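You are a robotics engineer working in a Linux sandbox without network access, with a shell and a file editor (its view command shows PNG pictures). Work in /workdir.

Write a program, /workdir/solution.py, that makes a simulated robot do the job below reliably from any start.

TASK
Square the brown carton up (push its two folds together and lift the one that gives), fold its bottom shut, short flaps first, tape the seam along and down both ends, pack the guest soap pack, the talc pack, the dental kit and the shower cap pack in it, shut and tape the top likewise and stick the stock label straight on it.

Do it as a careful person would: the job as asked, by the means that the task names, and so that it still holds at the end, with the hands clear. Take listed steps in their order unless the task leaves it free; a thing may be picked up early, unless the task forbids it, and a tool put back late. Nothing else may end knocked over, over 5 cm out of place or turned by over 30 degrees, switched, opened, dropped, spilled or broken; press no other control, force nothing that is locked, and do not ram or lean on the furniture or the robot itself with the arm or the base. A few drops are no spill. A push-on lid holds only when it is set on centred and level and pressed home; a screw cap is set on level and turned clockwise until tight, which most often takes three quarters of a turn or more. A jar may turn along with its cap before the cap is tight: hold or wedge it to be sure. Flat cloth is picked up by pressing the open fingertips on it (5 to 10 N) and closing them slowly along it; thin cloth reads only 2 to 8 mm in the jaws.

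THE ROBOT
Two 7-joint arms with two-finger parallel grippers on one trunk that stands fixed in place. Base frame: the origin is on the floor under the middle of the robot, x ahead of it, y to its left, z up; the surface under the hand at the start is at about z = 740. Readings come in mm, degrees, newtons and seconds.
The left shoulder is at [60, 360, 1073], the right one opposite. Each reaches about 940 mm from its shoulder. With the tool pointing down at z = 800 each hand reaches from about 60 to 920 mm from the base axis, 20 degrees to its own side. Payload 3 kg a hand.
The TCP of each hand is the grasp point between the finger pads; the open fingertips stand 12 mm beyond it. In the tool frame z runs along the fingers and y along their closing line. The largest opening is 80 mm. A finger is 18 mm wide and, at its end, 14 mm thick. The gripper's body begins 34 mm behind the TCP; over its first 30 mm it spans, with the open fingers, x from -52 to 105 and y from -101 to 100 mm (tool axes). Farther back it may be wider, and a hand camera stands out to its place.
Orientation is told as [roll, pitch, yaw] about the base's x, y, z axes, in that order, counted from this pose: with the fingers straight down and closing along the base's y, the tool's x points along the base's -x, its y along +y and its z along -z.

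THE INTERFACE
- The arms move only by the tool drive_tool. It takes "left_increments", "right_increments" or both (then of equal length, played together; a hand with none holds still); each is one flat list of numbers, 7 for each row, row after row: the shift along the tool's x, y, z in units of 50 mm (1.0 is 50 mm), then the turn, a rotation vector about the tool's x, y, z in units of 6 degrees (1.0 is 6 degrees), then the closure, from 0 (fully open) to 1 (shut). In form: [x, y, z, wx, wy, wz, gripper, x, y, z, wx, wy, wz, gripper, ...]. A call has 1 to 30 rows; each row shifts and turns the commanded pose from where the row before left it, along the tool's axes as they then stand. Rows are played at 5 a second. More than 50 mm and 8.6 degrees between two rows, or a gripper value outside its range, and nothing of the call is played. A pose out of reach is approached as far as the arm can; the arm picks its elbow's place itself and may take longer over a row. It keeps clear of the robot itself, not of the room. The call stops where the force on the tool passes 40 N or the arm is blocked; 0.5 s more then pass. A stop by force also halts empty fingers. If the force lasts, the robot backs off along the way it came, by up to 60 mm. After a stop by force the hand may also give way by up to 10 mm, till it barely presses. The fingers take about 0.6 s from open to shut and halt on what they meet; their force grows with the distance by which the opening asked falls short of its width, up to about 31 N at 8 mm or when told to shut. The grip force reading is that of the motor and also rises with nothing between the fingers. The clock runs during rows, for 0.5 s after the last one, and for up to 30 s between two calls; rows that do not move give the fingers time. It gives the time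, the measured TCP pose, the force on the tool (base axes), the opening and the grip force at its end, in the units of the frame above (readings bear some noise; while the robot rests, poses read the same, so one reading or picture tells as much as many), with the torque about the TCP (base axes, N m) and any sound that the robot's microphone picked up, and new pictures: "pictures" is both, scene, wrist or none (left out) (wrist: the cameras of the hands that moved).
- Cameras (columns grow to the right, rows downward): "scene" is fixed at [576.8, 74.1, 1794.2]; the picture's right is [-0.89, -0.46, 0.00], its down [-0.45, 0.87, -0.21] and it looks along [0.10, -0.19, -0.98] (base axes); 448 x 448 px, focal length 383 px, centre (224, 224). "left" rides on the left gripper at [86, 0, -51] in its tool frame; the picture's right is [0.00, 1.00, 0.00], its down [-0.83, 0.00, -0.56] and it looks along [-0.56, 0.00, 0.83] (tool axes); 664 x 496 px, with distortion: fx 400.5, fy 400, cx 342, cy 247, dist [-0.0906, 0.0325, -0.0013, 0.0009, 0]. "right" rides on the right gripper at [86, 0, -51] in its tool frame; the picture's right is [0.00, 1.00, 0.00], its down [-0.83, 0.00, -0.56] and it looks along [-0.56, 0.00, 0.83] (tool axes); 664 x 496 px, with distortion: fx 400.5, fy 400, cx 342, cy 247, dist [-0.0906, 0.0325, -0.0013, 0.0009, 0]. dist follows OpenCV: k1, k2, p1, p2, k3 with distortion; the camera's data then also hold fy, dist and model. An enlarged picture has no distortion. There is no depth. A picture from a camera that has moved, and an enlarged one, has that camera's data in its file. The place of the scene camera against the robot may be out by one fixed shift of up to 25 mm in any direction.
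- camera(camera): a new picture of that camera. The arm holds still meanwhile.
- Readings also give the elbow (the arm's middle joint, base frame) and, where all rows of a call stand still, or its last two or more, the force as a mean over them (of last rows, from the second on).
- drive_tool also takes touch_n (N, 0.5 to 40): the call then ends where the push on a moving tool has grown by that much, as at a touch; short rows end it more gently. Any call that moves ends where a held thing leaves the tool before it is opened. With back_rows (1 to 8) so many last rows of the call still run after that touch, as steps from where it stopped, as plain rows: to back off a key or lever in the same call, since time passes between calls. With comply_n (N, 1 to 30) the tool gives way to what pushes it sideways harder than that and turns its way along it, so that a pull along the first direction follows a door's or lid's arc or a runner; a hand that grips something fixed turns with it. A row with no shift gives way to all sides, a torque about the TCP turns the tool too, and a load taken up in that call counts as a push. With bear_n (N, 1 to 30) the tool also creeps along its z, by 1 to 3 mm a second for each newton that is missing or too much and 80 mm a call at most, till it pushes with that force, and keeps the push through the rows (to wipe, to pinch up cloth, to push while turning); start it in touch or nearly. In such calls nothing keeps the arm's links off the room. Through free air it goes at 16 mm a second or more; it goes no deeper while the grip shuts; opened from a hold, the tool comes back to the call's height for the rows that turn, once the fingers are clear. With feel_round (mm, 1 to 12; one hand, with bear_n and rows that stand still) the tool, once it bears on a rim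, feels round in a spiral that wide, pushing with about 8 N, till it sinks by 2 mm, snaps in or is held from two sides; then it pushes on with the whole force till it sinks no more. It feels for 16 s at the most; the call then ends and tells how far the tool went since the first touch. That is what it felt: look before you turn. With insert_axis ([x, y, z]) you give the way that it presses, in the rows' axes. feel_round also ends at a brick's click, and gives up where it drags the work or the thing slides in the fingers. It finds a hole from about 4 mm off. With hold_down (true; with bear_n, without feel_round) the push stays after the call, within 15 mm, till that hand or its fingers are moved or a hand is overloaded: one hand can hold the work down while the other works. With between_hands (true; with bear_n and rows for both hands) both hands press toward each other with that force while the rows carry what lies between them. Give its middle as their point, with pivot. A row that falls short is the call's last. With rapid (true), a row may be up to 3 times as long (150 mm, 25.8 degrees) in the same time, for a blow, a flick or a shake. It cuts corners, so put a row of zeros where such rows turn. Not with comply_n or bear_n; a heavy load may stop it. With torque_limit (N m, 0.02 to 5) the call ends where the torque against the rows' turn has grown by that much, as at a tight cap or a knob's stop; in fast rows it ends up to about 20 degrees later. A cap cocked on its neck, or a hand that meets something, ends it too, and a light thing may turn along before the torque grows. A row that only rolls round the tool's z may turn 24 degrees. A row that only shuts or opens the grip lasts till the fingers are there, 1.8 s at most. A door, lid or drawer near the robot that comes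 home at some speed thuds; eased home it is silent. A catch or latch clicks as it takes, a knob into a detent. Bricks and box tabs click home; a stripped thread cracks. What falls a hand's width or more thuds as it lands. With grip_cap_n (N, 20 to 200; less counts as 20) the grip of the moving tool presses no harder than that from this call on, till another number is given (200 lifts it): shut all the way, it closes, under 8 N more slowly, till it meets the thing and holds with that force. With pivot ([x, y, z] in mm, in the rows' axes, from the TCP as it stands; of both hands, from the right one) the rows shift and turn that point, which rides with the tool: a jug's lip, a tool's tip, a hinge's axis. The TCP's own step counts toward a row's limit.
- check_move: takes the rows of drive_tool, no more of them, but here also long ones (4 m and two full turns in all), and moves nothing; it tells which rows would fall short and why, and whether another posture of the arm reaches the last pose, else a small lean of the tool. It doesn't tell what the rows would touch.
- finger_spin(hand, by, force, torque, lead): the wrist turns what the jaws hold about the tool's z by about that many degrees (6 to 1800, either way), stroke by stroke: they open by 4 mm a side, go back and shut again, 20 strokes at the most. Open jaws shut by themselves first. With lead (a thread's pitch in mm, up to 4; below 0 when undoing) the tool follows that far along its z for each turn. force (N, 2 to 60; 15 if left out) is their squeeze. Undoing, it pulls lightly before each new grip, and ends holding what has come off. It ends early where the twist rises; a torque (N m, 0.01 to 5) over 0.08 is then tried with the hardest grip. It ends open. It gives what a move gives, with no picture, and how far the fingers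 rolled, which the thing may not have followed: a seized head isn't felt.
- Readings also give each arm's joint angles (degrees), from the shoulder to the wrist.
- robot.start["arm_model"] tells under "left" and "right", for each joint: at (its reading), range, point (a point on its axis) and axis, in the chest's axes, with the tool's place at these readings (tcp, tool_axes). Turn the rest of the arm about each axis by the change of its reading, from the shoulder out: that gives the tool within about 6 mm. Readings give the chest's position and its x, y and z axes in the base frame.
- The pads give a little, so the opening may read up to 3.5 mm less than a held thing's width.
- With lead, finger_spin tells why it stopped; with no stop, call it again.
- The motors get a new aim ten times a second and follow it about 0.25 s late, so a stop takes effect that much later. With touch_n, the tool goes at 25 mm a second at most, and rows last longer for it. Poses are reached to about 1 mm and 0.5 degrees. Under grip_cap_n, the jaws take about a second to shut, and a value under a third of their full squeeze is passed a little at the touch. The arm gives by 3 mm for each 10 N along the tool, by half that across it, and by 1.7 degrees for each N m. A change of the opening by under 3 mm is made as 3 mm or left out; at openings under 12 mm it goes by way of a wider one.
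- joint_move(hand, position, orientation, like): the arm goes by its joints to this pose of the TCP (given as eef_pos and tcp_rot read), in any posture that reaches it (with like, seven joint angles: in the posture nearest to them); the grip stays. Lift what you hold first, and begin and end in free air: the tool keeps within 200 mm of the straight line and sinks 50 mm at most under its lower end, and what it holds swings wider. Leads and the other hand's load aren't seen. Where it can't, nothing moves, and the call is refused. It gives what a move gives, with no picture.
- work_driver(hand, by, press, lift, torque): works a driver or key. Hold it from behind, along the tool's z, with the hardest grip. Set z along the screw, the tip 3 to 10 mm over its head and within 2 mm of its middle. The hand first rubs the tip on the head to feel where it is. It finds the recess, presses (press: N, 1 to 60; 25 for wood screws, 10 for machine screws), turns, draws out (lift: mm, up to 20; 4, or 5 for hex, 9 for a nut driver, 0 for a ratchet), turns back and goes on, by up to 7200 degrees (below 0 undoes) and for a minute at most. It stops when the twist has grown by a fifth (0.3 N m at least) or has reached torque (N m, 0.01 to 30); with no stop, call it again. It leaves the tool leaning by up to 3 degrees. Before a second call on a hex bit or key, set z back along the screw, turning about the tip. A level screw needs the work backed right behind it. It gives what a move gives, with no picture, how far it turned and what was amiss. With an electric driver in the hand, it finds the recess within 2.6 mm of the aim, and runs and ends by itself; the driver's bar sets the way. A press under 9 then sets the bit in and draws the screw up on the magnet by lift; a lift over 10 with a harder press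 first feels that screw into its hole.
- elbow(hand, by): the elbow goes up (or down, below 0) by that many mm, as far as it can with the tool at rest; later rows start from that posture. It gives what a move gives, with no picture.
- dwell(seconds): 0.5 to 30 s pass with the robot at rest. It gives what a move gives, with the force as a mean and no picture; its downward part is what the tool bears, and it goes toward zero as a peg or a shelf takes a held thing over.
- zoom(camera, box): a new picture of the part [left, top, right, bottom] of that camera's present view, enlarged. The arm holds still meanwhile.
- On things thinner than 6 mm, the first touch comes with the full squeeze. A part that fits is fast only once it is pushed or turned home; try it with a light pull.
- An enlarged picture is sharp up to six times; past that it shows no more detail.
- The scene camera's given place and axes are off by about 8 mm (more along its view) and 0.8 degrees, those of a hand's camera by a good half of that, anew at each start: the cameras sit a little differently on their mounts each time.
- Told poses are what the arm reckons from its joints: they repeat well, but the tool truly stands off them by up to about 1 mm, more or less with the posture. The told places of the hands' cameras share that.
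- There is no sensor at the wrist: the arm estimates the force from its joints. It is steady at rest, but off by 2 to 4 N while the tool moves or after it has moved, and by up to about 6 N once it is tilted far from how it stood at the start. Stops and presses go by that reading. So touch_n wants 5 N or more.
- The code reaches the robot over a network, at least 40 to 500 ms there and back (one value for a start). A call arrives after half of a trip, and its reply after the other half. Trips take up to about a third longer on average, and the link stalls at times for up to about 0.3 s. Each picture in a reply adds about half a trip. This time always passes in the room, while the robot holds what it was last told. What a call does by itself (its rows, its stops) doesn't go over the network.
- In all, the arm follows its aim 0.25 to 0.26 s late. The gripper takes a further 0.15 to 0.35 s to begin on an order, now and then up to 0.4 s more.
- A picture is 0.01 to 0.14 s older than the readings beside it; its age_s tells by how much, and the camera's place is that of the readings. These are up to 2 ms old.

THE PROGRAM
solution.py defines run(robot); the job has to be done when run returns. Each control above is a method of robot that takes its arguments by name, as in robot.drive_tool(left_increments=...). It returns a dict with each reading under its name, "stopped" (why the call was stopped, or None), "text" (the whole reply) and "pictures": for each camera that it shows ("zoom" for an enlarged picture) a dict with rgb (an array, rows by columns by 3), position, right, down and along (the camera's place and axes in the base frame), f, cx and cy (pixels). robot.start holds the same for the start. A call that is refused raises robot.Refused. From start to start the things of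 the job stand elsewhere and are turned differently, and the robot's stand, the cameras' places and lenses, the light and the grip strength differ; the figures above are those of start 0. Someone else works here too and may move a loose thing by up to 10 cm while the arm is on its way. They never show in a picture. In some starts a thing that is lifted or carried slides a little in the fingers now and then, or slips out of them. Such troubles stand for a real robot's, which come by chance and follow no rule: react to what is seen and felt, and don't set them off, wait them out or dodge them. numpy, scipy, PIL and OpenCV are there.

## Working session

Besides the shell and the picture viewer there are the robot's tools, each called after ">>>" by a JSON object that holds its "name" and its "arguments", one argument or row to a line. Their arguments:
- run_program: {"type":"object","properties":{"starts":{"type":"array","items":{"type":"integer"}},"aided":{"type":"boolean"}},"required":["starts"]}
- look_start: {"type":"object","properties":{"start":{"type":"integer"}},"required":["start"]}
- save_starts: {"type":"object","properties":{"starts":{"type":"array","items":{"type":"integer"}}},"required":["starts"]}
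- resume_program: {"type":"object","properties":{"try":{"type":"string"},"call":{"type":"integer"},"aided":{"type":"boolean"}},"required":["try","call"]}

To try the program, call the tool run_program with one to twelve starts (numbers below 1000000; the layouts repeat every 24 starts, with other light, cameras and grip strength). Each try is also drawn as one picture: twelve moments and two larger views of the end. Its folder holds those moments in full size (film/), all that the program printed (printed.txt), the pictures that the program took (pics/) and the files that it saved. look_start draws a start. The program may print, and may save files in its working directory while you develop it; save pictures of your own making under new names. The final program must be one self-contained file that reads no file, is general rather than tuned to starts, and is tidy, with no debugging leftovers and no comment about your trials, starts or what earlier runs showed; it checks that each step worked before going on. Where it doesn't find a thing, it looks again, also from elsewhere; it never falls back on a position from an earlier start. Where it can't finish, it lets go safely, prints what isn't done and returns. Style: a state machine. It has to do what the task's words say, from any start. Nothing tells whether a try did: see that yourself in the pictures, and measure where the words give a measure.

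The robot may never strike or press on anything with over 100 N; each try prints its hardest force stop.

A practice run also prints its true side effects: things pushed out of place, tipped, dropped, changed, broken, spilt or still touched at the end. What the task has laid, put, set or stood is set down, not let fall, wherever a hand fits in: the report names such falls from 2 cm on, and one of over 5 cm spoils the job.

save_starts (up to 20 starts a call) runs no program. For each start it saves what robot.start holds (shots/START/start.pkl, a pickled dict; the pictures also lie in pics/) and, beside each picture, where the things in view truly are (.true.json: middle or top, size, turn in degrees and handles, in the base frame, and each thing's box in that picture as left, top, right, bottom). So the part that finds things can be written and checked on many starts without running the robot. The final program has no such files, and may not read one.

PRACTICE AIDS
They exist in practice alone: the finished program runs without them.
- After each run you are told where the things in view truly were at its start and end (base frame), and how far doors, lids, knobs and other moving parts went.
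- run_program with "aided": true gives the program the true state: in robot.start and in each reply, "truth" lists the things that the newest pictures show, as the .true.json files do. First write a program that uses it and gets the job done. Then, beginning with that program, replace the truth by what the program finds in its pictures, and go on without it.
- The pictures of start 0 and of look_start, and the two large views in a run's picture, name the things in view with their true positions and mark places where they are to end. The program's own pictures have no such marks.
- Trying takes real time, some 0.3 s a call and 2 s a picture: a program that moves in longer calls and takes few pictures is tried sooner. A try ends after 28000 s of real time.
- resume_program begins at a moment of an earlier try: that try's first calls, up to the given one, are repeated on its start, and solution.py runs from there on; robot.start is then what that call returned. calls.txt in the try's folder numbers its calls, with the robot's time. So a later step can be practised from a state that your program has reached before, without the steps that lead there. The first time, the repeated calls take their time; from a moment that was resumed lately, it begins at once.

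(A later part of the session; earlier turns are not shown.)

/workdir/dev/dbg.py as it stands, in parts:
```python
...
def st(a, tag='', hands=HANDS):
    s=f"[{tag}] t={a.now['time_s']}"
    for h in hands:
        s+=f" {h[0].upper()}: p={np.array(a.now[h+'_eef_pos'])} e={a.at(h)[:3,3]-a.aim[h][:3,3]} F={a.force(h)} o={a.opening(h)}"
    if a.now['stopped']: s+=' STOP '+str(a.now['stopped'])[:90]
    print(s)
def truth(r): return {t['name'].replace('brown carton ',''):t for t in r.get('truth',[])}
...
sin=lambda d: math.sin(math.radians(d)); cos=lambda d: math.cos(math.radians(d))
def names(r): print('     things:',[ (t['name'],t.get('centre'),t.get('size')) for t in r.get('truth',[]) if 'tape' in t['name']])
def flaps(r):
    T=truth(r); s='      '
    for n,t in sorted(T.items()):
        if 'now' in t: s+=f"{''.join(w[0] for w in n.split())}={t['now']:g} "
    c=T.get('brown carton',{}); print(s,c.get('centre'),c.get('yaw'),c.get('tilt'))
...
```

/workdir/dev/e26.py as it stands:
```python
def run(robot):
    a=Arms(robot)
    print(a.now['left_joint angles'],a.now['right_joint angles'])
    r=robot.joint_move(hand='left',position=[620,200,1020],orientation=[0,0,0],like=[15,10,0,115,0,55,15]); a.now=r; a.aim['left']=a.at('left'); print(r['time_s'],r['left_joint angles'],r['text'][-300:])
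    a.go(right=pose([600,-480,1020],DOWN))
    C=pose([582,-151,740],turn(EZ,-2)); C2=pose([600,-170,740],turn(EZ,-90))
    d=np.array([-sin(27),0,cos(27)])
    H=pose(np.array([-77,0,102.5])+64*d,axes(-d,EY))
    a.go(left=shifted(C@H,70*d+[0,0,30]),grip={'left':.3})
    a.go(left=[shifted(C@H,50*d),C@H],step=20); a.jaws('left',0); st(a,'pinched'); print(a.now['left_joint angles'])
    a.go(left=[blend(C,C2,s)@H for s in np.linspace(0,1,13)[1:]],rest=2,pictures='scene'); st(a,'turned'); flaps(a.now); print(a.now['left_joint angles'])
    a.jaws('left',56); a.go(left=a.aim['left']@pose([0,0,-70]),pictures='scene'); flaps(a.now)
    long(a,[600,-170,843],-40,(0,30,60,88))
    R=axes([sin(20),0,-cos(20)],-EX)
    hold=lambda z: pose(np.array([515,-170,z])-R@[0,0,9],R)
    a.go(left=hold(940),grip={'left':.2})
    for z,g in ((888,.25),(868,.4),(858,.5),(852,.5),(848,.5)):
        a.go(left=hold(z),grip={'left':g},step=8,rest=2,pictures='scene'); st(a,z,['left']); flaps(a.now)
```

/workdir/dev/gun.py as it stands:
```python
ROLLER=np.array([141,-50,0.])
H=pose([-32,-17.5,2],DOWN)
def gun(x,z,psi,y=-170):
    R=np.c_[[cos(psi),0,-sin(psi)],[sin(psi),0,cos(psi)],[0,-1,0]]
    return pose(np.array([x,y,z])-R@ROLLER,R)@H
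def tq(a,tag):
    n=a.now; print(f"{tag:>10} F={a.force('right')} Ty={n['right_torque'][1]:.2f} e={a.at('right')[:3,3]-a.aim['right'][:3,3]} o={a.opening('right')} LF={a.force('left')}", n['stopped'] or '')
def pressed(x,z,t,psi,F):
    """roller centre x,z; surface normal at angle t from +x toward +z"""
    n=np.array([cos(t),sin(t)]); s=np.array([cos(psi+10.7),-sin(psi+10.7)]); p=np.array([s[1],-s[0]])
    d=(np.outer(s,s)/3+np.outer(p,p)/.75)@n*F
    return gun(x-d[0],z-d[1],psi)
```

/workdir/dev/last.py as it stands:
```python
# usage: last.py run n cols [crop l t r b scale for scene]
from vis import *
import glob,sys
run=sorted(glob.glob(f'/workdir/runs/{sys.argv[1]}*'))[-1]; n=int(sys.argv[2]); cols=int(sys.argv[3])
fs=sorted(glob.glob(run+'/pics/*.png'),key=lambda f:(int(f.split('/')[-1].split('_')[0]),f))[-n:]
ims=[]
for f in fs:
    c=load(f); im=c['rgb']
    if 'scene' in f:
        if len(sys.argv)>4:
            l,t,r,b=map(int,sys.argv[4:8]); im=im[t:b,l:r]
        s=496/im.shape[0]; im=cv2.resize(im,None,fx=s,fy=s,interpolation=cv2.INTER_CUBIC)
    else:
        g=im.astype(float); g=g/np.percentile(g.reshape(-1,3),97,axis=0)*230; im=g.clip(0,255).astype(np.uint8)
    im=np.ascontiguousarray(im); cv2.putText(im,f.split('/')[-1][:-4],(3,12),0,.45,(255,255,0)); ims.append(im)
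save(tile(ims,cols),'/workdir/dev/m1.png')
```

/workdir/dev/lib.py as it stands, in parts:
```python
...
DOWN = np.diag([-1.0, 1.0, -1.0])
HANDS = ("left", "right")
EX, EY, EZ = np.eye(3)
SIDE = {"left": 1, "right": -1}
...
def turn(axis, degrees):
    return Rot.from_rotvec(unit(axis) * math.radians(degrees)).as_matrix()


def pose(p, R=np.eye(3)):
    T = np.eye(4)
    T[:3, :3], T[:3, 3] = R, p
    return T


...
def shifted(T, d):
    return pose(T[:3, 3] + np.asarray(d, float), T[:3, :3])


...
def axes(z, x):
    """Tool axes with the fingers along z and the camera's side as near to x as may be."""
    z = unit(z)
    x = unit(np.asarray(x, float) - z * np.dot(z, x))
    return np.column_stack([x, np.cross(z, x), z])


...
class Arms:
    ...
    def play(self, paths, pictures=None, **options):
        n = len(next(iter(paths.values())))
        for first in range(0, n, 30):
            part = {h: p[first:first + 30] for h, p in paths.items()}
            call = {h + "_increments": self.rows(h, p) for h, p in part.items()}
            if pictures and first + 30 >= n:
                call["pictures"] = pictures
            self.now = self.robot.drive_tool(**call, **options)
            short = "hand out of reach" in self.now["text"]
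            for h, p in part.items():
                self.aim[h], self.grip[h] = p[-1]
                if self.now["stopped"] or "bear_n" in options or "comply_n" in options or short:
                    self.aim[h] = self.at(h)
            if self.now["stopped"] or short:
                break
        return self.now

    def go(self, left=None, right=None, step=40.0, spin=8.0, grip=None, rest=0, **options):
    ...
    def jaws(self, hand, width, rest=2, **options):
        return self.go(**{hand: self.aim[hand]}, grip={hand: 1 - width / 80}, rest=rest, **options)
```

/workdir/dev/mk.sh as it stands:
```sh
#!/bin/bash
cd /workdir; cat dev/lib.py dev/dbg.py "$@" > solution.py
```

>>> {"name": "resume_program", "arguments": {
  "try": "034_start6",
  "call": 218,
  "aided": true
}}

```text
start 6: the program ran to its end; ended at 574 s after 11 calls; force stops 1, the hardest at 46 N; side effects: gc carton back top is still touched; gc carton front top is still touched; picture: runs/036_start6/film.png
truly, at the start (base frame, mm): brown carton middle [594.0, -94.0, 742.0], turned -78.0 degrees; guest soap pack middle [638.0, 109.0, 756.0], turned 29.0 degrees; brown carton inside top [551.0, -104.0, 818.0], turned -78.0 degrees; talc pack middle [518.0, 127.0, 757.0], turned -121.0 degrees; dental kit middle [556.0, 240.0, 754.0], turned -16.0 degrees; shower cap pack middle [693.0, 293.0, 754.0], turned 89.0 degrees; stock label middle [818.0, 93.0, 815.0], turned -61.0 degrees; brown carton back bottom flap middle [538.0, -259.0, 751.0], turned to 0.0 degrees (shut 90.0, open 0.0); brown carton back wall middle [625.0, -241.0, 751.0], turned to 178.0 degrees (shut 90.0, open 0.0); brown carton front bottom flap middle [508.0, -113.0, 742.0], turned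 to 0.0 degrees (shut 90.0, open 0.0); brown carton left bottom flap middle [504.0, -78.0, 748.0], turned to 0.0 degrees (shut 90.0, open 0.0); brown carton left wall middle [587.0, -60.0, 748.0], turned to 2.0 degrees (shut 90.0, open 0.0); brown carton back top flap middle [712.0, -223.0, 751.0], turned to 0.0 degrees (shut 90.0, open 0.0); brown carton front top flap middle [681.0, -76.0, 742.0], turned to 0.0 degrees (shut 90.0, open 0.0); brown carton left top flap middle [670.0, -43.0, 748.0], turned to 0.0 degrees (shut 90.0, open 0.0); blue tape gun middle [701.0, -497.0, 769.0], turned 4.0 degrees
truly, at the end (base frame, mm): brown carton middle [606.0, -94.0, 792.0], turned 0.0 degrees; guest soap pack middle [601.0, -177.0, 760.0], turned -90.0 degrees; talc pack middle [668.0, -174.0, 764.0], turned -92.0 degrees; dental kit middle [607.0, -177.0, 818.0], turned 89.0 degrees; shower cap pack middle [606.0, -172.0, 790.0], turned 90.0 degrees; stock label middle [818.0, 93.0, 815.0], turned -61.0 degrees; brown carton front top flap middle [606.0, -100.0, 881.0], turned to 9.2 degrees (shut 90.0, open 0.0); brown carton back top flap middle [606.0, -241.0, 881.0], turned to 9.0 degrees (shut 90.0, open 0.0); brown carton back wall middle [606.0, -247.0, 792.0], turned to 90.1 degrees (shut 90.0, open 0.0); brown carton left top flap middle [531.0, -170.0, 850.0], turned to 73.0 degrees (shut 90.0, open 0.0); brown carton right top flap middle [681.0, -170.0, 850.0], turned to 72.7 degrees (shut 90.0, open 0.0); brown carton front bottom flap middle [606.0, -132.0, 742.0], turned to 90.3 degrees (shut 90.0, open 0.0); brown carton back bottom flap middle [606.0, -209.0, 742.0], turned to 90.0 degrees (shut 90.0, open 0.0); brown carton left wall middle [494.0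, -170.0, 792.0], turned to 89.9 degrees (shut 90.0, open 0.0); brown carton right wall middle [718.0, -170.0, 792.0], turned to 89.9 degrees (shut 90.0, open 0.0); brown carton left bottom flap middle [532.0, -170.0, 750.0], turned to 97.1 degrees (shut 90.0, open 0.0)
truly, parts that move: brown carton back bottom flap turns from 90 (shut) to 0 (open) degrees: 0 at the start, 0 to 90 on the way, 90 at the end; brown carton back wall turns from 90 (shut) to 0 (open) degrees: 178 at the start, 90.1 to 178 on the way, 90.1 at the end; brown carton front bottom flap turns from 90 (shut) to 0 (open) degrees: 0 at the start, 0 to 90.4 on the way, 90.3 at the end; brown carton left bottom flap turns from 90 (shut) to 0 (open) degrees: 0 at the start, 0 to 97.2 on the way, 97.1 at the end; brown carton left wall turns from 90 (shut) to 0 (open) degrees: 2 at the start, 2 to 89.9 on the way, 89.9 at the end; brown carton back top flap turns from 90 (shut) to 0 (open) degrees: 0 at the start, -37.3 to 9 on the way, 9 at the end; brown carton front top flap turns from 90 (shut) to 0 (open) degrees: 0 at the start, -36.9 to 9.2 on the way, 9.2 at the end; brown carton left top flap turns from 90 (shut) to 0 (open) degrees: 0 at the start, 0 to 73 on the way, 73 at the end
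[-94.5, -22.8, 116.6, 116.1, 54.8, 55.7, -8.2] [-51.4, 2.8, 46.6, 127.6, 28.3, 55.9, -22.1]
550.1 [14.9, 8.8, 1.1, 115.1, 0.0, 56.1, 15.9] p_force: 0.0
right_joint angles: [-51.3, 2.8, 46.5, 127.5, 28.2, 56.0, -22.1]
right_elbow: [152.0, -379.0, 1386.0]
chest position: [-0.0, 0.0, 1072.8]
chest axes: [[1.0, 0.0, 0.0], [0.0, 1.0, 0.0], [0.0, 0.0, 1.0]]
hardest press of base, trunk or arm so far: 45 N
stops so far: 9, the hardest at 51 N
[pinched] t=558.5 L: p=[ 476.4 -146.7  898.9] e=[ 0.4  0.6 -0.6] F=[-0.8  1.1  2. ] o=3.2 R: p=[ 599.7 -479.8 1020.7] e=[-0.3  0.2  0.7] F=[-1.3 -0.2  1.7] o=80.0
[39.7, 27.1, 13.7, 112.3, -52.5, 34.0, 1.7]
[turned] t=562.0 L: p=[600.8 -62.1 899.6] e=[0.8 1.8 0.1] F=[-1.1 -0.1  0.5] o=3.2 R: p=[ 599.8 -479.8 1020.7] e=[-0.2  0.2  0.7] F=[-1.5 -0.2  1.3] o=80.0
      btf=-37.3 bw=91.6 fbf=90.3 ftf=-27 lbf=97.1 ltf=72.8 lw=88.4 rbf=90 rtf=72.5 rw=88.4  [598.0, -91.0, 792.0] 1.0 90
[-19.3, 54.2, 60.4, 105.9, -38.6, 33.4, -126.4]
      btf=-37.3 bw=91.6 fbf=90.3 ftf=-27.8 lbf=97.1 ltf=72.8 lw=88.4 rbf=90 rtf=72.4 rw=88.4  [598.0, -92.0, 792.0] 1.0 90
[in] t=568.9 L: p=[600.6  -4.  881.7] e=[ 0.6  0.6 -0.4] F=[ 0.  -1.7  0.4] o=64.0 R: p=[ 600.  -335.7  881.7] e=[ 0.  -0.3 -0.4] F=[-0.4 -0.6  1.7] o=64.0
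[0] t=572.0 L: p=[600.8 -77.3 907.2] e=[ 0.8  1.1 -0.9] F=[-0.7  3.1 -0.3] o=63.8 R: p=[ 600.5 -261.9  908. ] e=[ 0.5 -0.3 -0.1] F=[-1.1 -3.5  0.1] o=64.0
      bbf=90 btf=0.6 bw=91.6 fbf=90.3 ftf=1.6 lbf=97.1 ltf=72.7 lw=88.4 rtf=72.4 rw=88.4  [600.0, -92.0, 792.0] 0.0 90
ABORT stopped in row 7 (left hand): the force on the tool passed its limit at 46 N (the readings are from after the stop); the commanded pose is now the measured one
```

```bash
cd /workdir; cat > dev/e27.py <<'E'
def run(robot):
    a=Arms(robot)
    O=np.array([582,-151,839.])
    def hand(h,ang,off=12):
        rho=np.interp(ang,[-40,0,60,90,135],[68,58,48,42,36])
        n=-EY*SIDE[h]
        t=np.interp(ang,[135,165],[25,12])
        R=axes(n*sin(t)-EZ*cos(t),-EX)
        tip=np.array([0,47*np.sign(R[:,1]@n),8])
        p=O-110*n+rho*(n*sin(ang)+EZ*cos(ang))+off*(-n*cos(ang)+EZ*sin(ang))
        return pose(p-R@tip,R)
    for h in HANDS: a.aim[h]=hand(h,138)
    def to(x,y,**o): a.go(**{h:[hand(h,s) for s in np.linspace(x,y,7)[1:]] for h in HANDS},step=10,rest=2,pictures='scene'); st(a,y); flaps(a.now)
    to(138,144); to(144,149)
    for w in (1,1,2,4):
        to(149,65)
        to(65,149)
        for i in range(w): robot.dwell(seconds=30)
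        print('held',w*30)
    to(149,65)
    for i in range(3): robot.dwell(seconds=20); flaps(robot.camera(camera='scene'))
E
dev/mk.sh dev/gun.py dev/steps.py dev/e27.py
```

```text
(no output)
```

>>> {"name": "resume_program", "arguments": {
  "try": "034_start6",
  "call": 216,
  "aided": true
}}

```text
start 6: the program ran to its end; ended at 882 s after 25 calls; force stops 0; side effects: none; picture: runs/037_start6/film.png
truly, at the start (base frame, mm): brown carton middle [594.0, -94.0, 742.0], turned -78.0 degrees; guest soap pack middle [638.0, 109.0, 756.0], turned 29.0 degrees; brown carton inside top [551.0, -104.0, 818.0], turned -78.0 degrees; talc pack middle [518.0, 127.0, 757.0], turned -121.0 degrees; dental kit middle [556.0, 240.0, 754.0], turned -16.0 degrees; shower cap pack middle [693.0, 293.0, 754.0], turned 89.0 degrees; stock label middle [818.0, 93.0, 815.0], turned -61.0 degrees; brown carton back bottom flap middle [538.0, -259.0, 751.0], turned to 0.0 degrees (shut 90.0, open 0.0); brown carton back wall middle [625.0, -241.0, 751.0], turned to 178.0 degrees (shut 90.0, open 0.0); brown carton front bottom flap middle [508.0, -113.0, 742.0], turned to 0.0 degrees (shut 90.0, open 0.0); brown carton left bottom flap middle [504.0, -78.0, 748.0], turned to 0.0 degrees (shut 90.0, open 0.0); brown carton left wall middle [587.0, -60.0, 748.0], turned to 2.0 degrees (shut 90.0, open 0.0); brown carton back top flap middle [712.0, -223.0, 751.0], turned to 0.0 degrees (shut 90.0, open 0.0); brown carton front top flap middle [681.0, -76.0, 742.0], turned to 0.0 degrees (shut 90.0, open 0.0); brown carton left top flap middle [670.0, -43.0, 748.0], turned to 0.0 degrees (shut 90.0, open 0.0); blue tape gun middle [701.0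, -497.0, 769.0], turned 4.0 degrees
truly, at the end (base frame, mm): brown carton middle [505.0, -149.0, 792.0], turned 88.0 degrees; guest soap pack middle [588.0, -157.0, 759.0], turned -2.0 degrees; talc pack middle [589.0, -88.0, 764.0], turned -2.0 degrees; dental kit middle [588.0, -152.0, 817.0], turned 178.0 degrees; shower cap pack middle [584.0, -152.0, 789.0], turned 178.0 degrees; stock label middle [818.0, 93.0, 815.0], turned -61.0 degrees; brown carton right top flap middle [586.0, -76.0, 843.0], turned to 84.0 degrees (shut 90.0, open 0.0); brown carton left top flap middle [579.0, -224.0, 842.0], turned to 86.1 degrees (shut 90.0, open 0.0); brown carton right wall middle [586.0, -38.0, 792.0], turned to 88.4 degrees (shut 90.0, open 0.0); brown carton left wall middle [579.0, -262.0, 792.0], turned to 88.4 degrees (shut 90.0, open 0.0); brown carton left bottom flap middle [579.0, -224.0, 750.0], turned to 96.9 degrees (shut 90.0, open 0.0); brown carton right bottom flap middle [586.0, -76.0, 745.0], turned to 89.7 degrees (shut 90.0, open 0.0); brown carton front top flap middle [483.0, -149.0, 874.0], turned to -36.6 degrees (shut 90.0, open 0.0); brown carton back top flap middle [682.0, -151.0, 874.0], turned to -37.0 degrees (shut 90.0, open 0.0); brown carton back wall middle [659.0, -150.0, 792.0], turned to 91.6 degrees (shut 90.0, open 0.0); brown carton back bottom flap middle [621.0, -149.0, 742.0], turned to 90.0 degrees (shut 90.0, open 0.0)
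truly, parts that move: brown carton back bottom flap turns from 90 (shut) to 0 (open) degrees: 0 at the start, 0 to 90.2 on the way, 90 at the end; brown carton back wall turns from 90 (shut) to 0 (open) degrees: 178 at the start, 91.6 to 178 on the way, 91.6 at the end; brown carton front bottom flap turns from 90 (shut) to 0 (open) degrees: 0 at the start, 0 to 90.5 on the way, 90 at the end; brown carton left bottom flap turns from 90 (shut) to 0 (open) degrees: 0 at the start, 0 to 97.2 on the way, 96.9 at the end; brown carton left wall turns from 90 (shut) to 0 (open) degrees: 2 at the start, 2 to 88.4 on the way, 88.4 at the end; brown carton back top flap turns from 90 (shut) to 0 (open) degrees: 0 at the start, -37.3 to 0 on the way, -37 at the end; brown carton front top flap turns from 90 (shut) to 0 (open) degrees: 0 at the start, -37 to 0 on the way, -36.6 at the end; brown carton left top flap turns from 90 (shut) to 0 (open) degrees: 0 at the start, -37.8 to 142 on the way, 86.1 at the end
=[1.  1.2 2. ] F=[-1.5  2.3  4. ] o=80.0
      bbf=90 bw=91.6 fbf=90.3 ftf=-36.9 lbf=97.2 ltf=140.7 lw=88.4 rbf=90 rtf=138.4 rw=88.4  [505.0, -150.0, 792.0] 88.0 90
held 30
[65] t=586.6 L: p=[581.2 -32.6 857. ] e=[-0.8 -0.1 -0.1] F=[-0.7 -1.1 -1.5] o=79.8 R: p=[ 583.2 -269.2  857.5] e=[1.2 0.3 0.4] F=[-0.6  0.1  0.5] o=80.0
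      bbf=90 btf=-37.3 bw=91.6 ftf=-36.9 lbf=97.1 ltf=85.8 lw=88.4 rbf=89.8 rtf=84 rw=88.4  [505.0, -150.0, 792.0] 88.0 90
[149] t=589.4 L: p=[581.5 -24.1 808.5] e=[-0.5 -1.3  1.9] F=[-0.6 -5.7  3.9] o=80.0 R: p=[ 583.2 -279.   808.3] e=[1.2 0.2 1.7] F=[-1.5  2.   5.1] o=80.0
      bbf=90 bw=91.6 fbf=90.1 ftf=-36.9 lbf=97.1 ltf=141.8 lw=88.4 rbf=89.8 rtf=138.6 rw=88.4  [505.0, -150.0, 792.0] 88.0 90
held 30
[65] t=622.9 L: p=[581.2 -32.6 857.5] e=[-0.8 -0.1  0.4] F=[-0.6 -2.  -1.1] o=79.8 R: p=[ 583.3 -269.7  857.7] e=[ 1.3 -0.2  0.6] F=[-2.3 -1.   1.5] o=80.0
      bbf=90 btf=-37.2 bw=91.6 ftf=-36.8 lbf=97.1 ltf=85.9 lw=88.4 rbf=89.7 rtf=84 rw=88.4  [505.0, -150.0, 792.0] 88.0 90
[149] t=625.7 L: p=[581.2 -24.  808.5] e=[-0.8 -1.2  1.9] F=[ 0.2 -5.4  2.8] o=80.0 R: p=[ 583.1 -278.7  808.3] e=[1.1 0.5 1.7] F=[-2.   2.4  4.8] o=80.0
      bbf=90 bw=91.6 fbf=90 ftf=-36.8 lbf=97.1 ltf=141.9 lw=88.4 rbf=89.7 rtf=138.7 rw=88.4  [505.0, -149.0, 792.0] 88.0 90
held 60
[65] t=689.9 L: p=[581.3 -32.6 857. ] e=[-0.7 -0.1 -0.1] F=[-1.2 -1.8 -1.3] o=79.8 R: p=[ 583.2 -269.4  857.9] e=[1.2 0.1 0.8] F=[-1.1  0.6  0.8] o=80.0
      bbf=90 btf=-37.2 bw=91.6 ftf=-36.8 lbf=97.1 ltf=86.1 lw=88.4 rbf=89.7 rtf=84 rw=88.4  [505.0, -149.0, 792.0] 88.0 90
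[149] t=692.7 L: p=[581.3 -23.6 808.3] e=[-0.7 -0.8  1.7] F=[-0.3 -4.4  3.8] o=80.0 R: p=[ 583.4 -278.8  808.4] e=[1.4 0.4 1.8] F=[-2.7  2.4  3.1] o=80.0
      bbf=90 bw=91.6 fbf=90 ftf=-36.8 lbf=97 ltf=141.9 lw=88.4 rbf=89.7 rtf=138.7 rw=88.4  [505.0, -149.0, 792.0] 88.0 90
held 120
[65] t=818.3 L: p=[581.4 -32.8 856.8] e=[-0.6 -0.3 -0.3] F=[-0.6 -1.5 -1.2] o=79.8 R: p=[ 583.2 -269.3  858. ] e=[1.2 0.2 0.9] F=[-1.7  0.4  0.9] o=80.0
      bbf=90 btf=-37 bw=91.6 ftf=-36.6 lbf=96.9 ltf=86.1 lw=88.4 rbf=89.7 rtf=84 rw=88.4  [505.0, -149.0, 792.0] 88.0 90
      bbf=90 btf=-37 bw=91.6 ftf=-36.6 lbf=96.9 ltf=86.1 lw=88.4 rbf=89.7 rtf=84 rw=88.4  [505.0, -149.0, 792.0] 88.0 90
      bbf=90 btf=-37 bw=91.6 ftf=-36.6 lbf=96.9 ltf=86.1 lw=88.4 rbf=89.7 rtf=84 rw=88.4  [505.0, -149.0, 792.0] 88.0 90
      bbf=90 btf=-37 bw=91.6 ftf=-36.6 lbf=96.9 ltf=86.1 lw=88.4 rbf=89.7 rtf=84 rw=88.4  [505.0, -149.0, 792.0] 88.0 90
```

```bash
cd /workdir; cat >> dev/steps.py <<'E'
def tape(a,G,cx,cy,Z):
    g=lambda x,z,p: gun(cx+x,Z+z,p,cy)
    def pr(x,z,t,psi,F):
        n=np.array([cos(t),sin(t)]); s=np.array([cos(psi+10.7),-sin(psi+10.7)]); p=np.array([s[1],-s[0]])
        d=(np.outer(s,s)/3+np.outer(p,p)/.75)@n*F
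        return g(x-d[0],z-d[1],psi)
    a.go(right=shifted(G@H,[0,0,200]),grip={'right':.3})
    a.go(right=G@H,step=25,rest=2)
    a.jaws('right',0); st(a,'grasp')
    a.go(right=shifted(G@H,[0,0,280]),step=25)
    a.go(right=[shifted(g(190,110,90),[0,-160,0]),g(170,40,90),g(141,-55,90)],step=30,rest=3); tq(a,'near')
    a.go(right=pr(126.5,-55,0,90,6),step=4,rest=2); tq(a,'on')
    a.go(right=[pr(126.5,z,0,90,6) for z in (-30,-8)],step=5,rest=2); tq(a,'wall')
    a.go(right=[pr(106+20.5*cos(t),-8+20.5*sin(t),t,90-t/9,np.interp(t,[0,45,90],[6,7,11])) for t in range(10,91,10)],step=4,rest=2); tq(a,f'round')
    a.go(right=pr(31,12.5,90,80,11),step=8,rest=2); tq(a,'top')
    R=axes([0,-sin(45),-cos(45)],EY)
    side=lambda z: pose(np.array([cx+21,cy+55,Z+z])-R@[0,0,4],R)
    a.go(left=[shifted(a.aim['left'],[-10,0,40]),shifted(a.aim['left'],[-10,150,80]),shifted(side(39),[0,40,20]),side(24)],grip={'left':0})
    a.go(left=side(5),step=5,rest=2); tq(a,'left on')
    for x,p,F in ((-19,65,9),(-69,48,7),(-106,38,7)):
        a.go(right=pr(x,12.5,90,p,F),step=8,spin=3,rest=2); tq(a,f'top {x}')
    a.go(right=[g(-119,4,36),g(-128,-6,34),g(-129,-19,32)],step=4,spin=3,rest=2); tq(a,'rim')
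    for z in (-21,-41,-59):
        a.go(right=pr(-126.5,z,180,32,7),step=5,rest=2); tq(a,f'z {z}')
    for p in (42,46,50,54):
        r=a.go(right=pr(-126.5-max(0,p-51)*.4,-59,180,p,5),spin=2,rest=2); tq(a,f'psi {p}')
        if 'snap' in r['text']: break
    a.go(right=g(-160,-59,p),step=8,rest=2); tq(a,'away'); print(a.now['right_joint angles'])
    a.go(left=[shifted(a.aim['left'],[0,0,40]),shifted(a.aim['left'],[0,200,100])])
    a.go(right=[g(-170,60,60),shifted(g(-170,100,60),[0,-160,0]),shifted(G@H,[0,0,250])])
    a.go(right=[shifted(G@H,[0,0,30])])
    a.go(right=shifted(G@H,[0,0,0]),step=6,rest=2); st(a,'down')
    a.jaws('right',56); a.go(right=shifted(G@H,[0,0,250]),pictures='scene'); flaps(a.now); names(a.now)
E
python3 - <<'E'
s=open('/workdir/dev/e26.py').read()
s=s.replace("    print(a.now['left_joint angles'],a.now['right_joint angles'])\n","    a.go(**{h:shifted(a.aim[h],[0,SIDE[h]*60,130]) for h in HANDS})\n").replace(",r['text'][-300:])",")")
s+="    c=truth(a.now)['brown carton']['centre']; tape(a,pose([713,-503,769],turn(EZ,5)),c[0],c[1]-77,846.5)\n"
open('/workdir/dev/e28.py','w').write(s)
E
tail -2 runs/037_start6/calls.txt; dev/mk.sh dev/gun.py dev/steps.py dev/e28.py
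```

```text
240 881.1 s dwell
241 881.3 s camera
```

>>> {"name": "resume_program", "arguments": {
  "try": "037_start6",
  "call": 226,
  "aided": true
}}

```text
start 6: the program ran to its end; ended at 760 s after 51 calls; force stops 0; side effects: none; picture: runs/038_start6/film.png
truly, at the start (base frame, mm): brown carton middle [594.0, -94.0, 742.0], turned -78.0 degrees; guest soap pack middle [638.0, 109.0, 756.0], turned 29.0 degrees; brown carton inside top [551.0, -104.0, 818.0], turned -78.0 degrees; talc pack middle [518.0, 127.0, 757.0], turned -121.0 degrees; dental kit middle [556.0, 240.0, 754.0], turned -16.0 degrees; shower cap pack middle [693.0, 293.0, 754.0], turned 89.0 degrees; stock label middle [818.0, 93.0, 815.0], turned -61.0 degrees; brown carton back bottom flap middle [538.0, -259.0, 751.0], turned to 0.0 degrees (shut 90.0, open 0.0); brown carton back wall middle [625.0, -241.0, 751.0], turned to 178.0 degrees (shut 90.0, open 0.0); brown carton front bottom flap middle [508.0, -113.0, 742.0], turned to 0.0 degrees (shut 90.0, open 0.0); brown carton left bottom flap middle [504.0, -78.0, 748.0], turned to 0.0 degrees (shut 90.0, open 0.0); brown carton left wall middle [587.0, -60.0, 748.0], turned to 2.0 degrees (shut 90.0, open 0.0); brown carton back top flap middle [712.0, -223.0, 751.0], turned to 0.0 degrees (shut 90.0, open 0.0); brown carton front top flap middle [681.0, -76.0, 742.0], turned to 0.0 degrees (shut 90.0, open 0.0); brown carton left top flap middle [670.0, -43.0, 748.0], turned to 0.0 degrees (shut 90.0, open 0.0); blue tape gun middle [701.0, -497.0, 769.0], turned 4.0 degrees
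truly, at the end (base frame, mm): brown carton middle [602.0, -87.0, 792.0], turned -1.0 degrees; dental kit middle [599.0, -170.0, 817.0], turned 87.0 degrees; shower cap pack middle [599.0, -165.0, 790.0], turned 88.0 degrees; stock label middle [818.0, 93.0, 815.0], turned -61.0 degrees; brown carton front top flap middle [601.0, -125.0, 843.0], turned to 90.3 degrees (shut 90.0, open 0.0); blue tape gun middle [722.0, -503.0, 769.0], turned 5.0 degrees; label feeder middle [840.0, 106.0, 777.0], turned -61.0 degrees; brown carton right top flap middle [675.0, -166.0, 839.0], turned to 90.0 degrees (shut 90.0, open 0.0); brown carton left top flap middle [527.0, -162.0, 839.0], turned to 90.0 degrees (shut 90.0, open 0.0); brown carton back top flap middle [601.0, -203.0, 843.0], turned to 90.2 degrees (shut 90.0, open 0.0); brown carton right wall middle [713.0, -167.0, 792.0], turned to 89.3 degrees (shut 90.0, open 0.0); brown carton back bottom flap middle [601.0, -203.0, 742.0], turned to 90.0 degrees (shut 90.0, open 0.0); brown carton back wall middle [600.0, -241.0, 792.0], turned to 90.7 degrees (shut 90.0, open 0.0)
truly, parts that move: brown carton back bottom flap turns from 90 (shut) to 0 (open) degrees: 0 at the start, 0 to 90 on the way, 90 at the end; brown carton back wall turns from 90 (shut) to 0 (open) degrees: 178 at the start, 90.7 to 178 on the way, 90.7 at the end; brown carton front bottom flap turns from 90 (shut) to 0 (open) degrees: 0 at the start, 0 to 90.4 on the way, 90 at the end; brown carton left bottom flap turns from 90 (shut) to 0 (open) degrees: 0 at the start, 0 to 97.2 on the way, 96.8 at the end; brown carton left wall turns from 90 (shut) to 0 (open) degrees: 2 at the start, 2 to 89.3 on the way, 89.3 at the end; brown carton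 back top flap turns from 90 (shut) to 0 (open) degrees: 0 at the start, -37.3 to 90.3 on the way, 90.2 at the end; brown carton front top flap turns from 90 (shut) to 0 (open) degrees: 0 at the start, -36.9 to 90.3 on the way, 90.3 at the end; brown carton left top flap turns from 90 (shut) to 0 (open) degrees: 0 at the start, 0 to 141.9 on the way, 90 at the end
] -1.0 90
[848] t=678.4 L: p=[ 512.8 -171.   862.1] e=[ 0.9 -1.   5.6] F=[-0.6 -0.1 11.8] o=39.2
      btf=86.3 bw=90.8 fbf=90 ftf=87.5 ltf=89.6 lw=89.2 rtf=89.5 rw=89.2  [602.0, -87.0, 792.0] -1.0 90
[grasp] t=686.2 L: p=[ 512.6 -170.9  861. ] e=[ 0.7 -0.9  4.5] F=[-0.2 -0.6 10.4] o=39.5 R: p=[ 682.7 -523.4  771.1] e=[ 0.1 -0.2  0.1] F=[-1.9  0.3  3.2] o=22.0
      near F=[-1.3  0.1 -4.5] Ty=0.11 e=[ 1.6  0.6 -3.7] o=22.0 LF=[-0.3 -0.4  9.6] 
     TEXT heard: rip
        on F=[ 3.3  1.2 -5.1] Ty=-0.52 e=[ 3.   1.1 -3. ] o=22.0 LF=[-0.5 -0.4  9.7] 
     TEXT heard: snap, rip
      wall F=[ 2.2  0.6 -4.9] Ty=-0.41 e=[ 2.8  0.3 -3.1] o=22.0 LF=[-0.8 -0.4  9.7] 
     TEXT heard: rip, rip
     round F=[ 3.5  0.1 -2.6] Ty=-0.57 e=[ 2.2  1.7 -2.6] o=22.2 LF=[-1.6 -0.1  9.8] 
     TEXT heard: rip
       top F=[0.7 0.4 5.5] Ty=-0.27 e=[1.5 1.9 0.2] o=26.0 LF=[-0.6 -1.3  6.6] 
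     TEXT heard: rip
   left on F=[-1.1  0.4  5.3] Ty=-0.22 e=[1.2 1.9 0.7] o=25.8 LF=[-3.2  0.7 11.2] 
     TEXT heard: rip, rip
   top -19 F=[-0.9  1.   1.8] Ty=-0.13 e=[ 1.2  1.2 -1.9] o=23.5 LF=[-3.2  0.6 11.2] 
     TEXT heard: rip, rip
   top -69 F=[-0.3 -0.  -0.1] Ty=-0.21 e=[ 1.3  1.  -1.8] o=22.8 LF=[-3.1  0.6 11.3] 
     TEXT heard: rip
  top -106 F=[-1.5  0.9  1.3] Ty=-0.42 e=[ 1.3  0.7 -1.8] o=22.8 LF=[-2.9  0.4 11.1] 
       rim F=[-2.6 -0.4  7.5] Ty=-1.16 e=[ 1.   0.7 -0.7] o=25.8 LF=[-2.7  0.3 11. ] 
     z -21 F=[-4.2 -0.3  5.8] Ty=-1.11 e=[ 0.4  0.8 -1.5] o=25.8 LF=[-2.6  0.2 11. ] 
     TEXT heard: rip
     z -41 F=[-1.9  0.7  8.2] Ty=-1.60 e=[ 0.8  0.6 -0. ] o=28.2 LF=[-2.6  0.5 10.9] 
     z -59 F=[-2.1 -1.5 10.6] Ty=-1.97 e=[1.3 0.3 0.2] o=31.0 LF=[-2.4  0.3 10.8] 
    psi 42 F=[-4.1 -0.6  9.4] Ty=-1.85 e=[0.5 0.7 0.8] o=32.8 LF=[-2.2  0.2 10.8] 
    psi 46 F=[-3.5 -0.5 11. ] Ty=-2.00 e=[1.  0.4 1.4] o=33.5 LF=[-2.   0.2 10.6] 
    psi 50 F=[-3.8 -0.7 11.6] Ty=-2.17 e=[0.4 0.7 1.2] o=34.5 LF=[-1.9 -0.1 10.6] 
    psi 54 F=[-9.8 -2.5 17.6] Ty=-2.58 e=[-0.6  0.9  2.7] o=35.2 LF=[ 0.5 -0.3 10.3] 
      away F=[ 0.6 -0.1 11.3] Ty=-2.20 e=[2.3 0.4 1.7] o=36.0 LF=[-0.3 -0.  11.1] 
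[-46.9, 6.4, 43.7, 160.6, 86.0, 87.0, -24.6]
     TEXT heard: snap
[down] t=755.8 L: p=[623.3  93.4 953.9] e=[ 0.3 -0.4 -0.4] F=[-0.6 -2.  -0.4] o=79.8 R: p=[ 683.7 -523.6  771.3] e=[ 1.1 -0.4  0.3] F=[-1.6  1.3  0.6] o=22.0
      btf=90.2 bw=90.7 fbf=90 ftf=90.3 ltf=90 lw=89.3 rtf=90 rw=89.3  [602.0, -87.0, 792.0] -1.0 90
     things: [('blue tape gun', [722.0, -503.0, 769.0], [307.0, 125.0, 58.0])]
```

```bash
cd /workdir; head -30 runs/038_start6/printed.txt | cut -c1-190; sed -n 246,277p runs/038_start6/calls.txt | tr '\n' ';' | sed 's/drive_tool//g'
```

```text
631.7 [14.1, 8.8, 2.0, 115.2, -0.5, 56.0, 16.3]
[pinched] t=640.5 L: p=[ 476.3 -147.2  900.2] e=[0.3 0.1 0.7] F=[-1.   0.7  1.3] o=3.2 R: p=[ 601.5 -478.9 1020.6] e=[1.5 1.1 0.6] F=[-0.9  0.3  2.4] o=80.0
[40.9, 26.9, 12.4, 112.4, -51.3, 33.5, 1.1]
[turned] t=644.0 L: p=[600.5 -63.2 900.5] e=[0.5 0.7 1. ] F=[-0.7 -1.2 -0.1] o=3.2 R: p=[ 601.5 -479.  1020.6] e=[1.5 1.  0.6] F=[-0.3  0.1  2.6] o=80.0
      bbf=90 btf=-37.2 bw=91.6 fbf=90 ftf=-27.3 ltf=85.9 lw=88.4 rbf=89.7 rtf=83.9 rw=88.4  [599.0, -93.0, 792.0] 1.0 90
[-19.2, 54.0, 60.2, 105.9, -37.6, 33.2, -126.9]
      bbf=90 btf=-37.2 bw=91.6 fbf=90 ftf=-27.8 ltf=85.9 lw=88.4 rbf=89.7 rtf=83.9 rw=88.4  [599.0, -93.0, 792.0] 1.0 90
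[in] t=651.0 L: p=[600.4  -4.4 881.5] e=[ 0.4  0.2 -0.6] F=[-0.1 -1.1  0.1] o=64.0 R: p=[ 601.1 -334.3  880.9] e=[ 1.1  1.1 -1.2] F=[-1.1 -0.4  1.3] o=64.0
[0] t=654.1 L: p=[600.3 -77.2 908.8] e=[0.3 1.2 0.7] F=[-0.3  1.5 -0.7] o=64.0 R: p=[ 601.2 -261.5  907.5] e=[ 1.2  0.1 -0.6] F=[-0.7 -3.5  1.3] o=64.0
      bbf=90 btf=1.2 bw=91.6 fbf=90 ftf=1.3 ltf=85.8 lw=88.4 rbf=89.7 rtf=83.9 rw=88.4  [600.0, -93.0, 793.0] 0.0 90
[30] t=656.7 L: p=[ 601.  -107.1  902.3] e=[1.  1.  1.1] F=[0.1 3.6 0.7] o=64.0 R: p=[ 601.2 -232.7  901.7] e=[ 1.2 -0.8  0.5] F=[-3.8 -4.1  5.2] o=64.0
      bbf=90 btf=26.7 bw=90.8 fbf=90 ftf=32 ltf=85.9 lw=89.2 rbf=89.7 rtf=85.1 rw=89.2  [601.0, -89.0, 793.0] 0.0 90
[60] t=659.3 L: p=[ 601.4 -126.7  885.2] e=[1.4 1.4 2.4] F=[-0.6  4.5  3.5] o=64.0 R: p=[ 601.4 -212.2  884.4] e=[ 1.4 -0.3  1.6] F=[-2.  -3.9  9.5] o=64.0
      btf=53.5 bw=90.8 fbf=90 ftf=57 ltf=87.9 lw=89.2 rtf=87.7 rw=89.2  [601.0, -90.0, 793.0] 0.0 90
[88] t=661.9 L: p=[ 601.  -136.6  865.4] e=[1.  0.3 3.8] F=[-0.6  2.6  5.1] o=63.8 R: p=[ 601.5 -203.2  863.3] e=[ 1.5 -0.1  1.7] F=[-2.7 -1.4  8.9] o=63.8
      btf=85.6 bw=90.8 fbf=90 ftf=83.5 ltf=89.4 lw=89.2 rtf=89.5 rw=89.2  [601.0, -90.0, 792.0] 0.0 90
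[back] t=664.5 L: p=[600.  -87.7 898.9] e=[ 0.  -0.4  1.2] F=[-0.9 -1.8  0. ] o=64.0 R: p=[ 600.5 -252.   896.7] e=[ 0.5  0.7 -1. ] F=[-0.8  0.1  1.5] o=64.0
      bbf=90 btf=43.7 bw=90.8 fbf=90 ftf=42.6 ltf=87 lw=89.2 rtf=87 rw=89.2  [601.0, -90.0, 792.0] 0.0 90
[888] t=672.2 L: p=[ 512.7 -170.7  898.1] e=[ 0.8 -0.7  1.6] F=[-0.9 -0.6  4.8] o=60.0
      bbf=90 btf=44.2 bw=90.8 fbf=90 ftf=55.8 ltf=87.9 lw=89.2 rtf=87.1 rw=89.2  [603.0, -87.0, 792.0] -2.0 90
[868] t=674.0 L: p=[ 512.8 -171.2  880.6] e=[ 0.9 -1.2  4.1] F=[-0.2 -0.8  9.1] o=48.0
      btf=63.3 bw=90.8 fbf=90 ftf=71.2 ltf=88.7 lw=89.2 rtf=88.3 rw=89.2  [602.0, -87.0, 792.0] -1.0 90
[858] t=675.6 L: p=[ 512.9 -170.9  871.5] e=[ 1.  -0.9  5. ] F=[-0.8 -0.4 11.2] o=39.5
      btf=75.3 bw=90.8 fbf=90 ftf=79.4 ltf=89.1 lw=89.2 rtf=88.9 rw=89.2  [602.0, -87.0, 792.0] -1.0 90
[852] t=677.0 L: p=[ 512.7 -170.6  865.4] e=[ 0.8 -0.6  4.9] F=[-0.7 -0.2 11.7] o=39.2
      btf=82.1 bw=90.8 fbf=90 ftf=84.4 ltf=89.4 lw=89.2 rtf=89.3 rw=89.2  [602.0, -87.0, 792.0] -1.0 90
[848] t=678.4 L: p=[ 512.8 -171.   862.1] e=[ 0.9 -1.   5.6] F=[-0.6 -0.1 11.8] o=39.2
      btf=86.3 bw=90.8 fbf=90 ftf=87.5 ltf=89.6 lw=89.2 rtf=89.5 rw=89.2  [602.0, -87.0, 792.0] -1.0 90
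[grasp] t=686.2 L: p=[ 512.6 -170.9  861. ] e=[ 0.7 -0.9  4.5] F=[-0.2 -0.6 10.4] o=39.5 R: p=[ 682.7 -523.4  771.1] e=[ 0.1 -0.2  0.1] F=[-1.9  0.3  3.2] o=22.0
      near F=[-1.3  0.1 -4.5] Ty=0.11 e=[ 1.6  0.6 -3.7] o=22.0 LF=[-0.3 -0.4  9.6] 
246 675.6 s ;247 677.0 s ;248 678.4 s ;249 681.6 s ;250 684.3 s ;251 686.2 s ;252 689.3 s ;253 696.0 s ;254 698.3 s ;255 701.4 s ;256 706.1 s ;257 709.2 s ;258 713.9 s ;259 715.8 s ;260 719.5 s ;261 723.2 s ;262 726.1 s ;263 730.0 s ;264 731.5 s ;265 733.4 s ;266 735.3 s ;267 737.4 s ;268 738.9 s ;269 740.4 s ;270 741.9 s ;271 744.0 s ;272 746.3 s ;273 751.7 s ;274 753.7 s ;275 755.8 s ;276 757.5 s ;277 759.6 s ;
```

View /workdir/runs/038_start6/film.png

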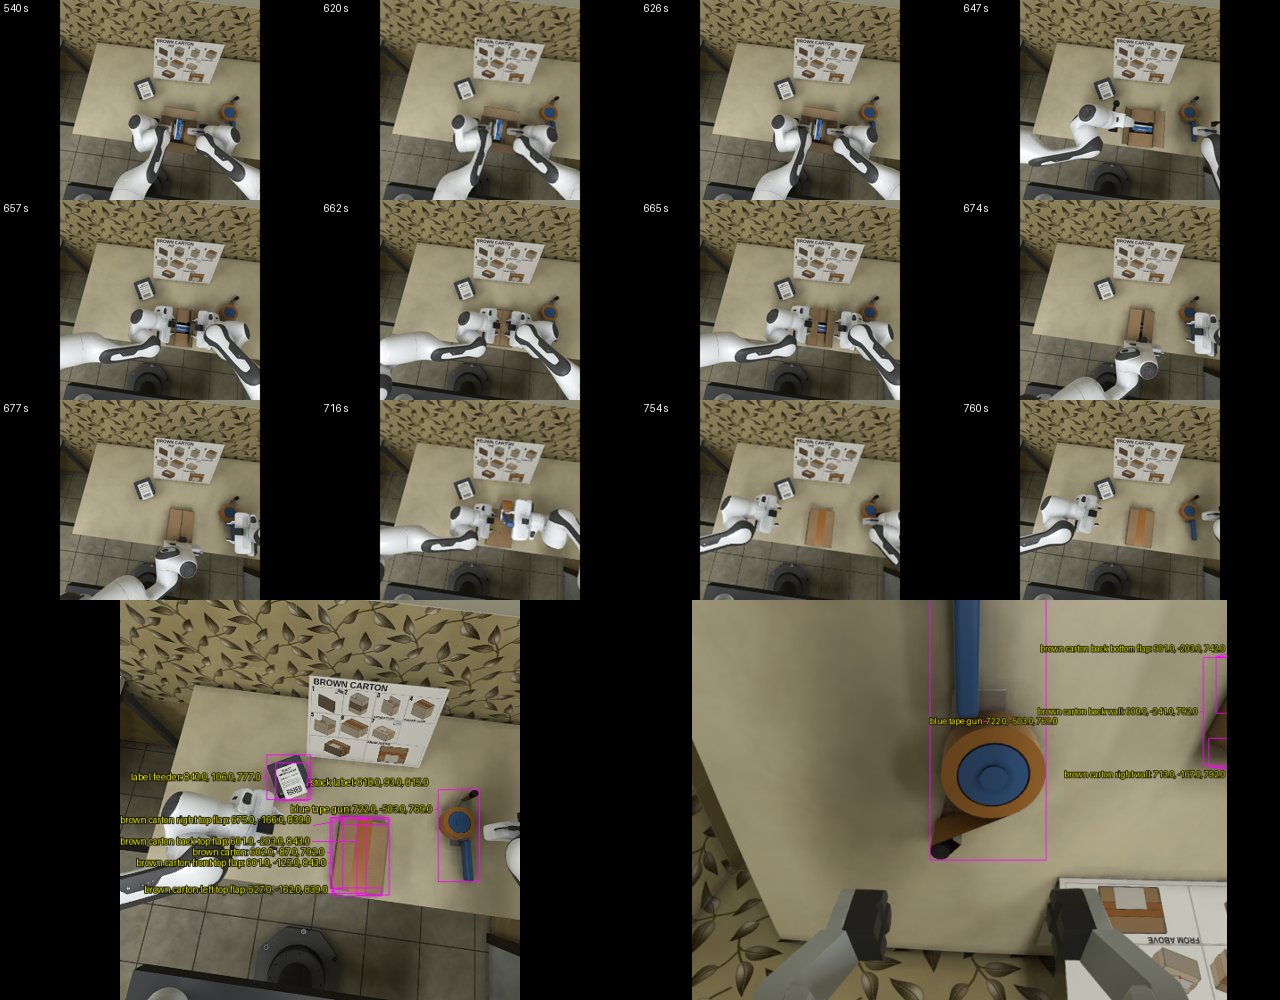

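```bash
cd /workdir; cat > dev/e29.py <<'E'
def run(robot):
    a=Arms(robot)
    a.go(left=pose([620,200,1020],DOWN))
    a.go(right=pose([450,-165,930],DOWN),pictures='wrist')
    a.go(right=[pose([600,-300,1000],turn(EZ,-90)@DOWN),pose([750,-165,930],turn(EZ,-180)@DOWN)],pictures='wrist')
    a.go(right=[pose([600,-300,1000],turn(EZ,-90)@DOWN),pose([600,-450,1020],DOWN)])
    F=pose([818,93,815],turn(EZ,29))
    a.go(left=F@pose([-60,0,90],DOWN),pictures='wrist')
    a.go(left=F@pose([-130,0,20],axes([cos(45),0,-sin(45)],EY)),pictures='wrist'); print(a.now['left_joint angles'])
    for t in a.now['truth']:
        if 'label' in t['name']: print(t)
E
dev/mk.sh dev/gun.py dev/steps.py dev/e29.py
```

```text
(no output)
```

>>> {"name": "resume_program", "arguments": {
  "try": "038_start6",
  "call": 277,
  "aided": true
}}

```text
start 6: the program ran to its end; ended at 793 s after 8 calls; force stops 0; side effects: none; picture: runs/039_start6/film.png
truly, at the start (base frame, mm): brown carton middle [594.0, -94.0, 742.0], turned -78.0 degrees; guest soap pack middle [638.0, 109.0, 756.0], turned 29.0 degrees; brown carton inside top [551.0, -104.0, 818.0], turned -78.0 degrees; talc pack middle [518.0, 127.0, 757.0], turned -121.0 degrees; dental kit middle [556.0, 240.0, 754.0], turned -16.0 degrees; shower cap pack middle [693.0, 293.0, 754.0], turned 89.0 degrees; stock label middle [818.0, 93.0, 815.0], turned -61.0 degrees; brown carton back bottom flap middle [538.0, -259.0, 751.0], turned to 0.0 degrees (shut 90.0, open 0.0); brown carton back wall middle [625.0, -241.0, 751.0], turned to 178.0 degrees (shut 90.0, open 0.0); brown carton front bottom flap middle [508.0, -113.0, 742.0], turned to 0.0 degrees (shut 90.0, open 0.0); brown carton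 left bottom flap middle [504.0, -78.0, 748.0], turned to 0.0 degrees (shut 90.0, open 0.0); brown carton left wall middle [587.0, -60.0, 748.0], turned to 2.0 degrees (shut 90.0, open 0.0); brown carton back top flap middle [712.0, -223.0, 751.0], turned to 0.0 degrees (shut 90.0, open 0.0); brown carton front top flap middle [681.0, -76.0, 742.0], turned to 0.0 degrees (shut 90.0, open 0.0); brown carton left top flap middle [670.0, -43.0, 748.0], turned to 0.0 degrees (shut 90.0, open 0.0); blue tape gun middle [701.0, -497.0, 769.0], turned 4.0 degrees
truly, at the end (base frame, mm): brown carton middle [602.0, -87.0, 792.0], turned -1.0 degrees; stock label middle [818.0, 93.0, 815.0], turned -61.0 degrees; label feeder middle [840.0, 106.0, 777.0], turned -61.0 degrees; brown carton front top flap middle [601.0, -125.0, 843.0], turned to 90.3 degrees (shut 90.0, open 0.0); brown carton right top flap middle [675.0, -166.0, 839.0], turned to 90.0 degrees (shut 90.0, open 0.0); brown carton right wall middle [713.0, -167.0, 792.0], turned to 89.3 degrees (shut 90.0, open 0.0); brown carton back top flap middle [601.0, -203.0, 843.0], turned to 90.2 degrees (shut 90.0, open 0.0); brown carton left top flap middle [527.0, -162.0, 839.0], turned to 90.0 degrees (shut 90.0, open 0.0); brown carton back bottom flap middle [601.0, -203.0, 742.0], turned to 90.0 degrees (shut 90.0, open 0.0); brown carton back wall middle [600.0, -241.0, 792.0], turned to 90.7 degrees (shut 90.0, open 0.0); blue tape gun middle [722.0, -503.0, 769.0], turned 5.0 degrees; leaflet middle [1046.0, -147.0, 873.0], turned -88.0 degrees
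truly, parts that move: brown carton back bottom flap turns from 90 (shut) to 0 (open) degrees: 0 at the start, 0 to 90 on the way, 90 at the end; brown carton back wall turns from 90 (shut) to 0 (open) degrees: 178 at the start, 90.7 to 178 on the way, 90.7 at the end; brown carton front bottom flap turns from 90 (shut) to 0 (open) degrees: 0 at the start, 0 to 90 on the way, 90 at the end; brown carton left bottom flap turns from 90 (shut) to 0 (open) degrees: 0 at the start, 0 to 97.1 on the way, 96.7 at the end; brown carton left wall turns from 90 (shut) to 0 (open) degrees: 2 at the start, 2 to 89.3 on the way, 89.3 at the end; brown carton back top flap turns from 90 (shut) to 0 (open) degrees: 0 at the start, -37.2 to 90.3 on the way, 90.2 at the end; brown carton front top flap turns from 90 (shut) to 0 (open) degrees: 0 at the start, -36.8 to 90.3 on the way, 90.3 at the end; brown carton left top flap turns from 90 (shut) to 0 (open) degrees: 0 at the start, 0 to 141.9 on the way, 90 at the end
[18.9, 45.7, 17.0, 93.6, -81.5, 49.2, 29.9]
{'name': 'stock label', 'centre': [818.0, 93.0, 815.0], 'size': [76.0, 114.0, 0.0], 'yaw': -61.0, 'tilt': 0, 'foot_top_z': [814.0, 816.0]}
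{'name': 'label feeder', 'centre': [840.0, 106.0, 777.0], 'size': [120.0, 118.0, 75.0], 'yaw': -61.0, 'tilt': 0, 'foot_top_z': [740.0, 815.0]}
```

```bash
cd /workdir; python3 dev/last.py 039_start6 4 2
```

```text
(no output)
```

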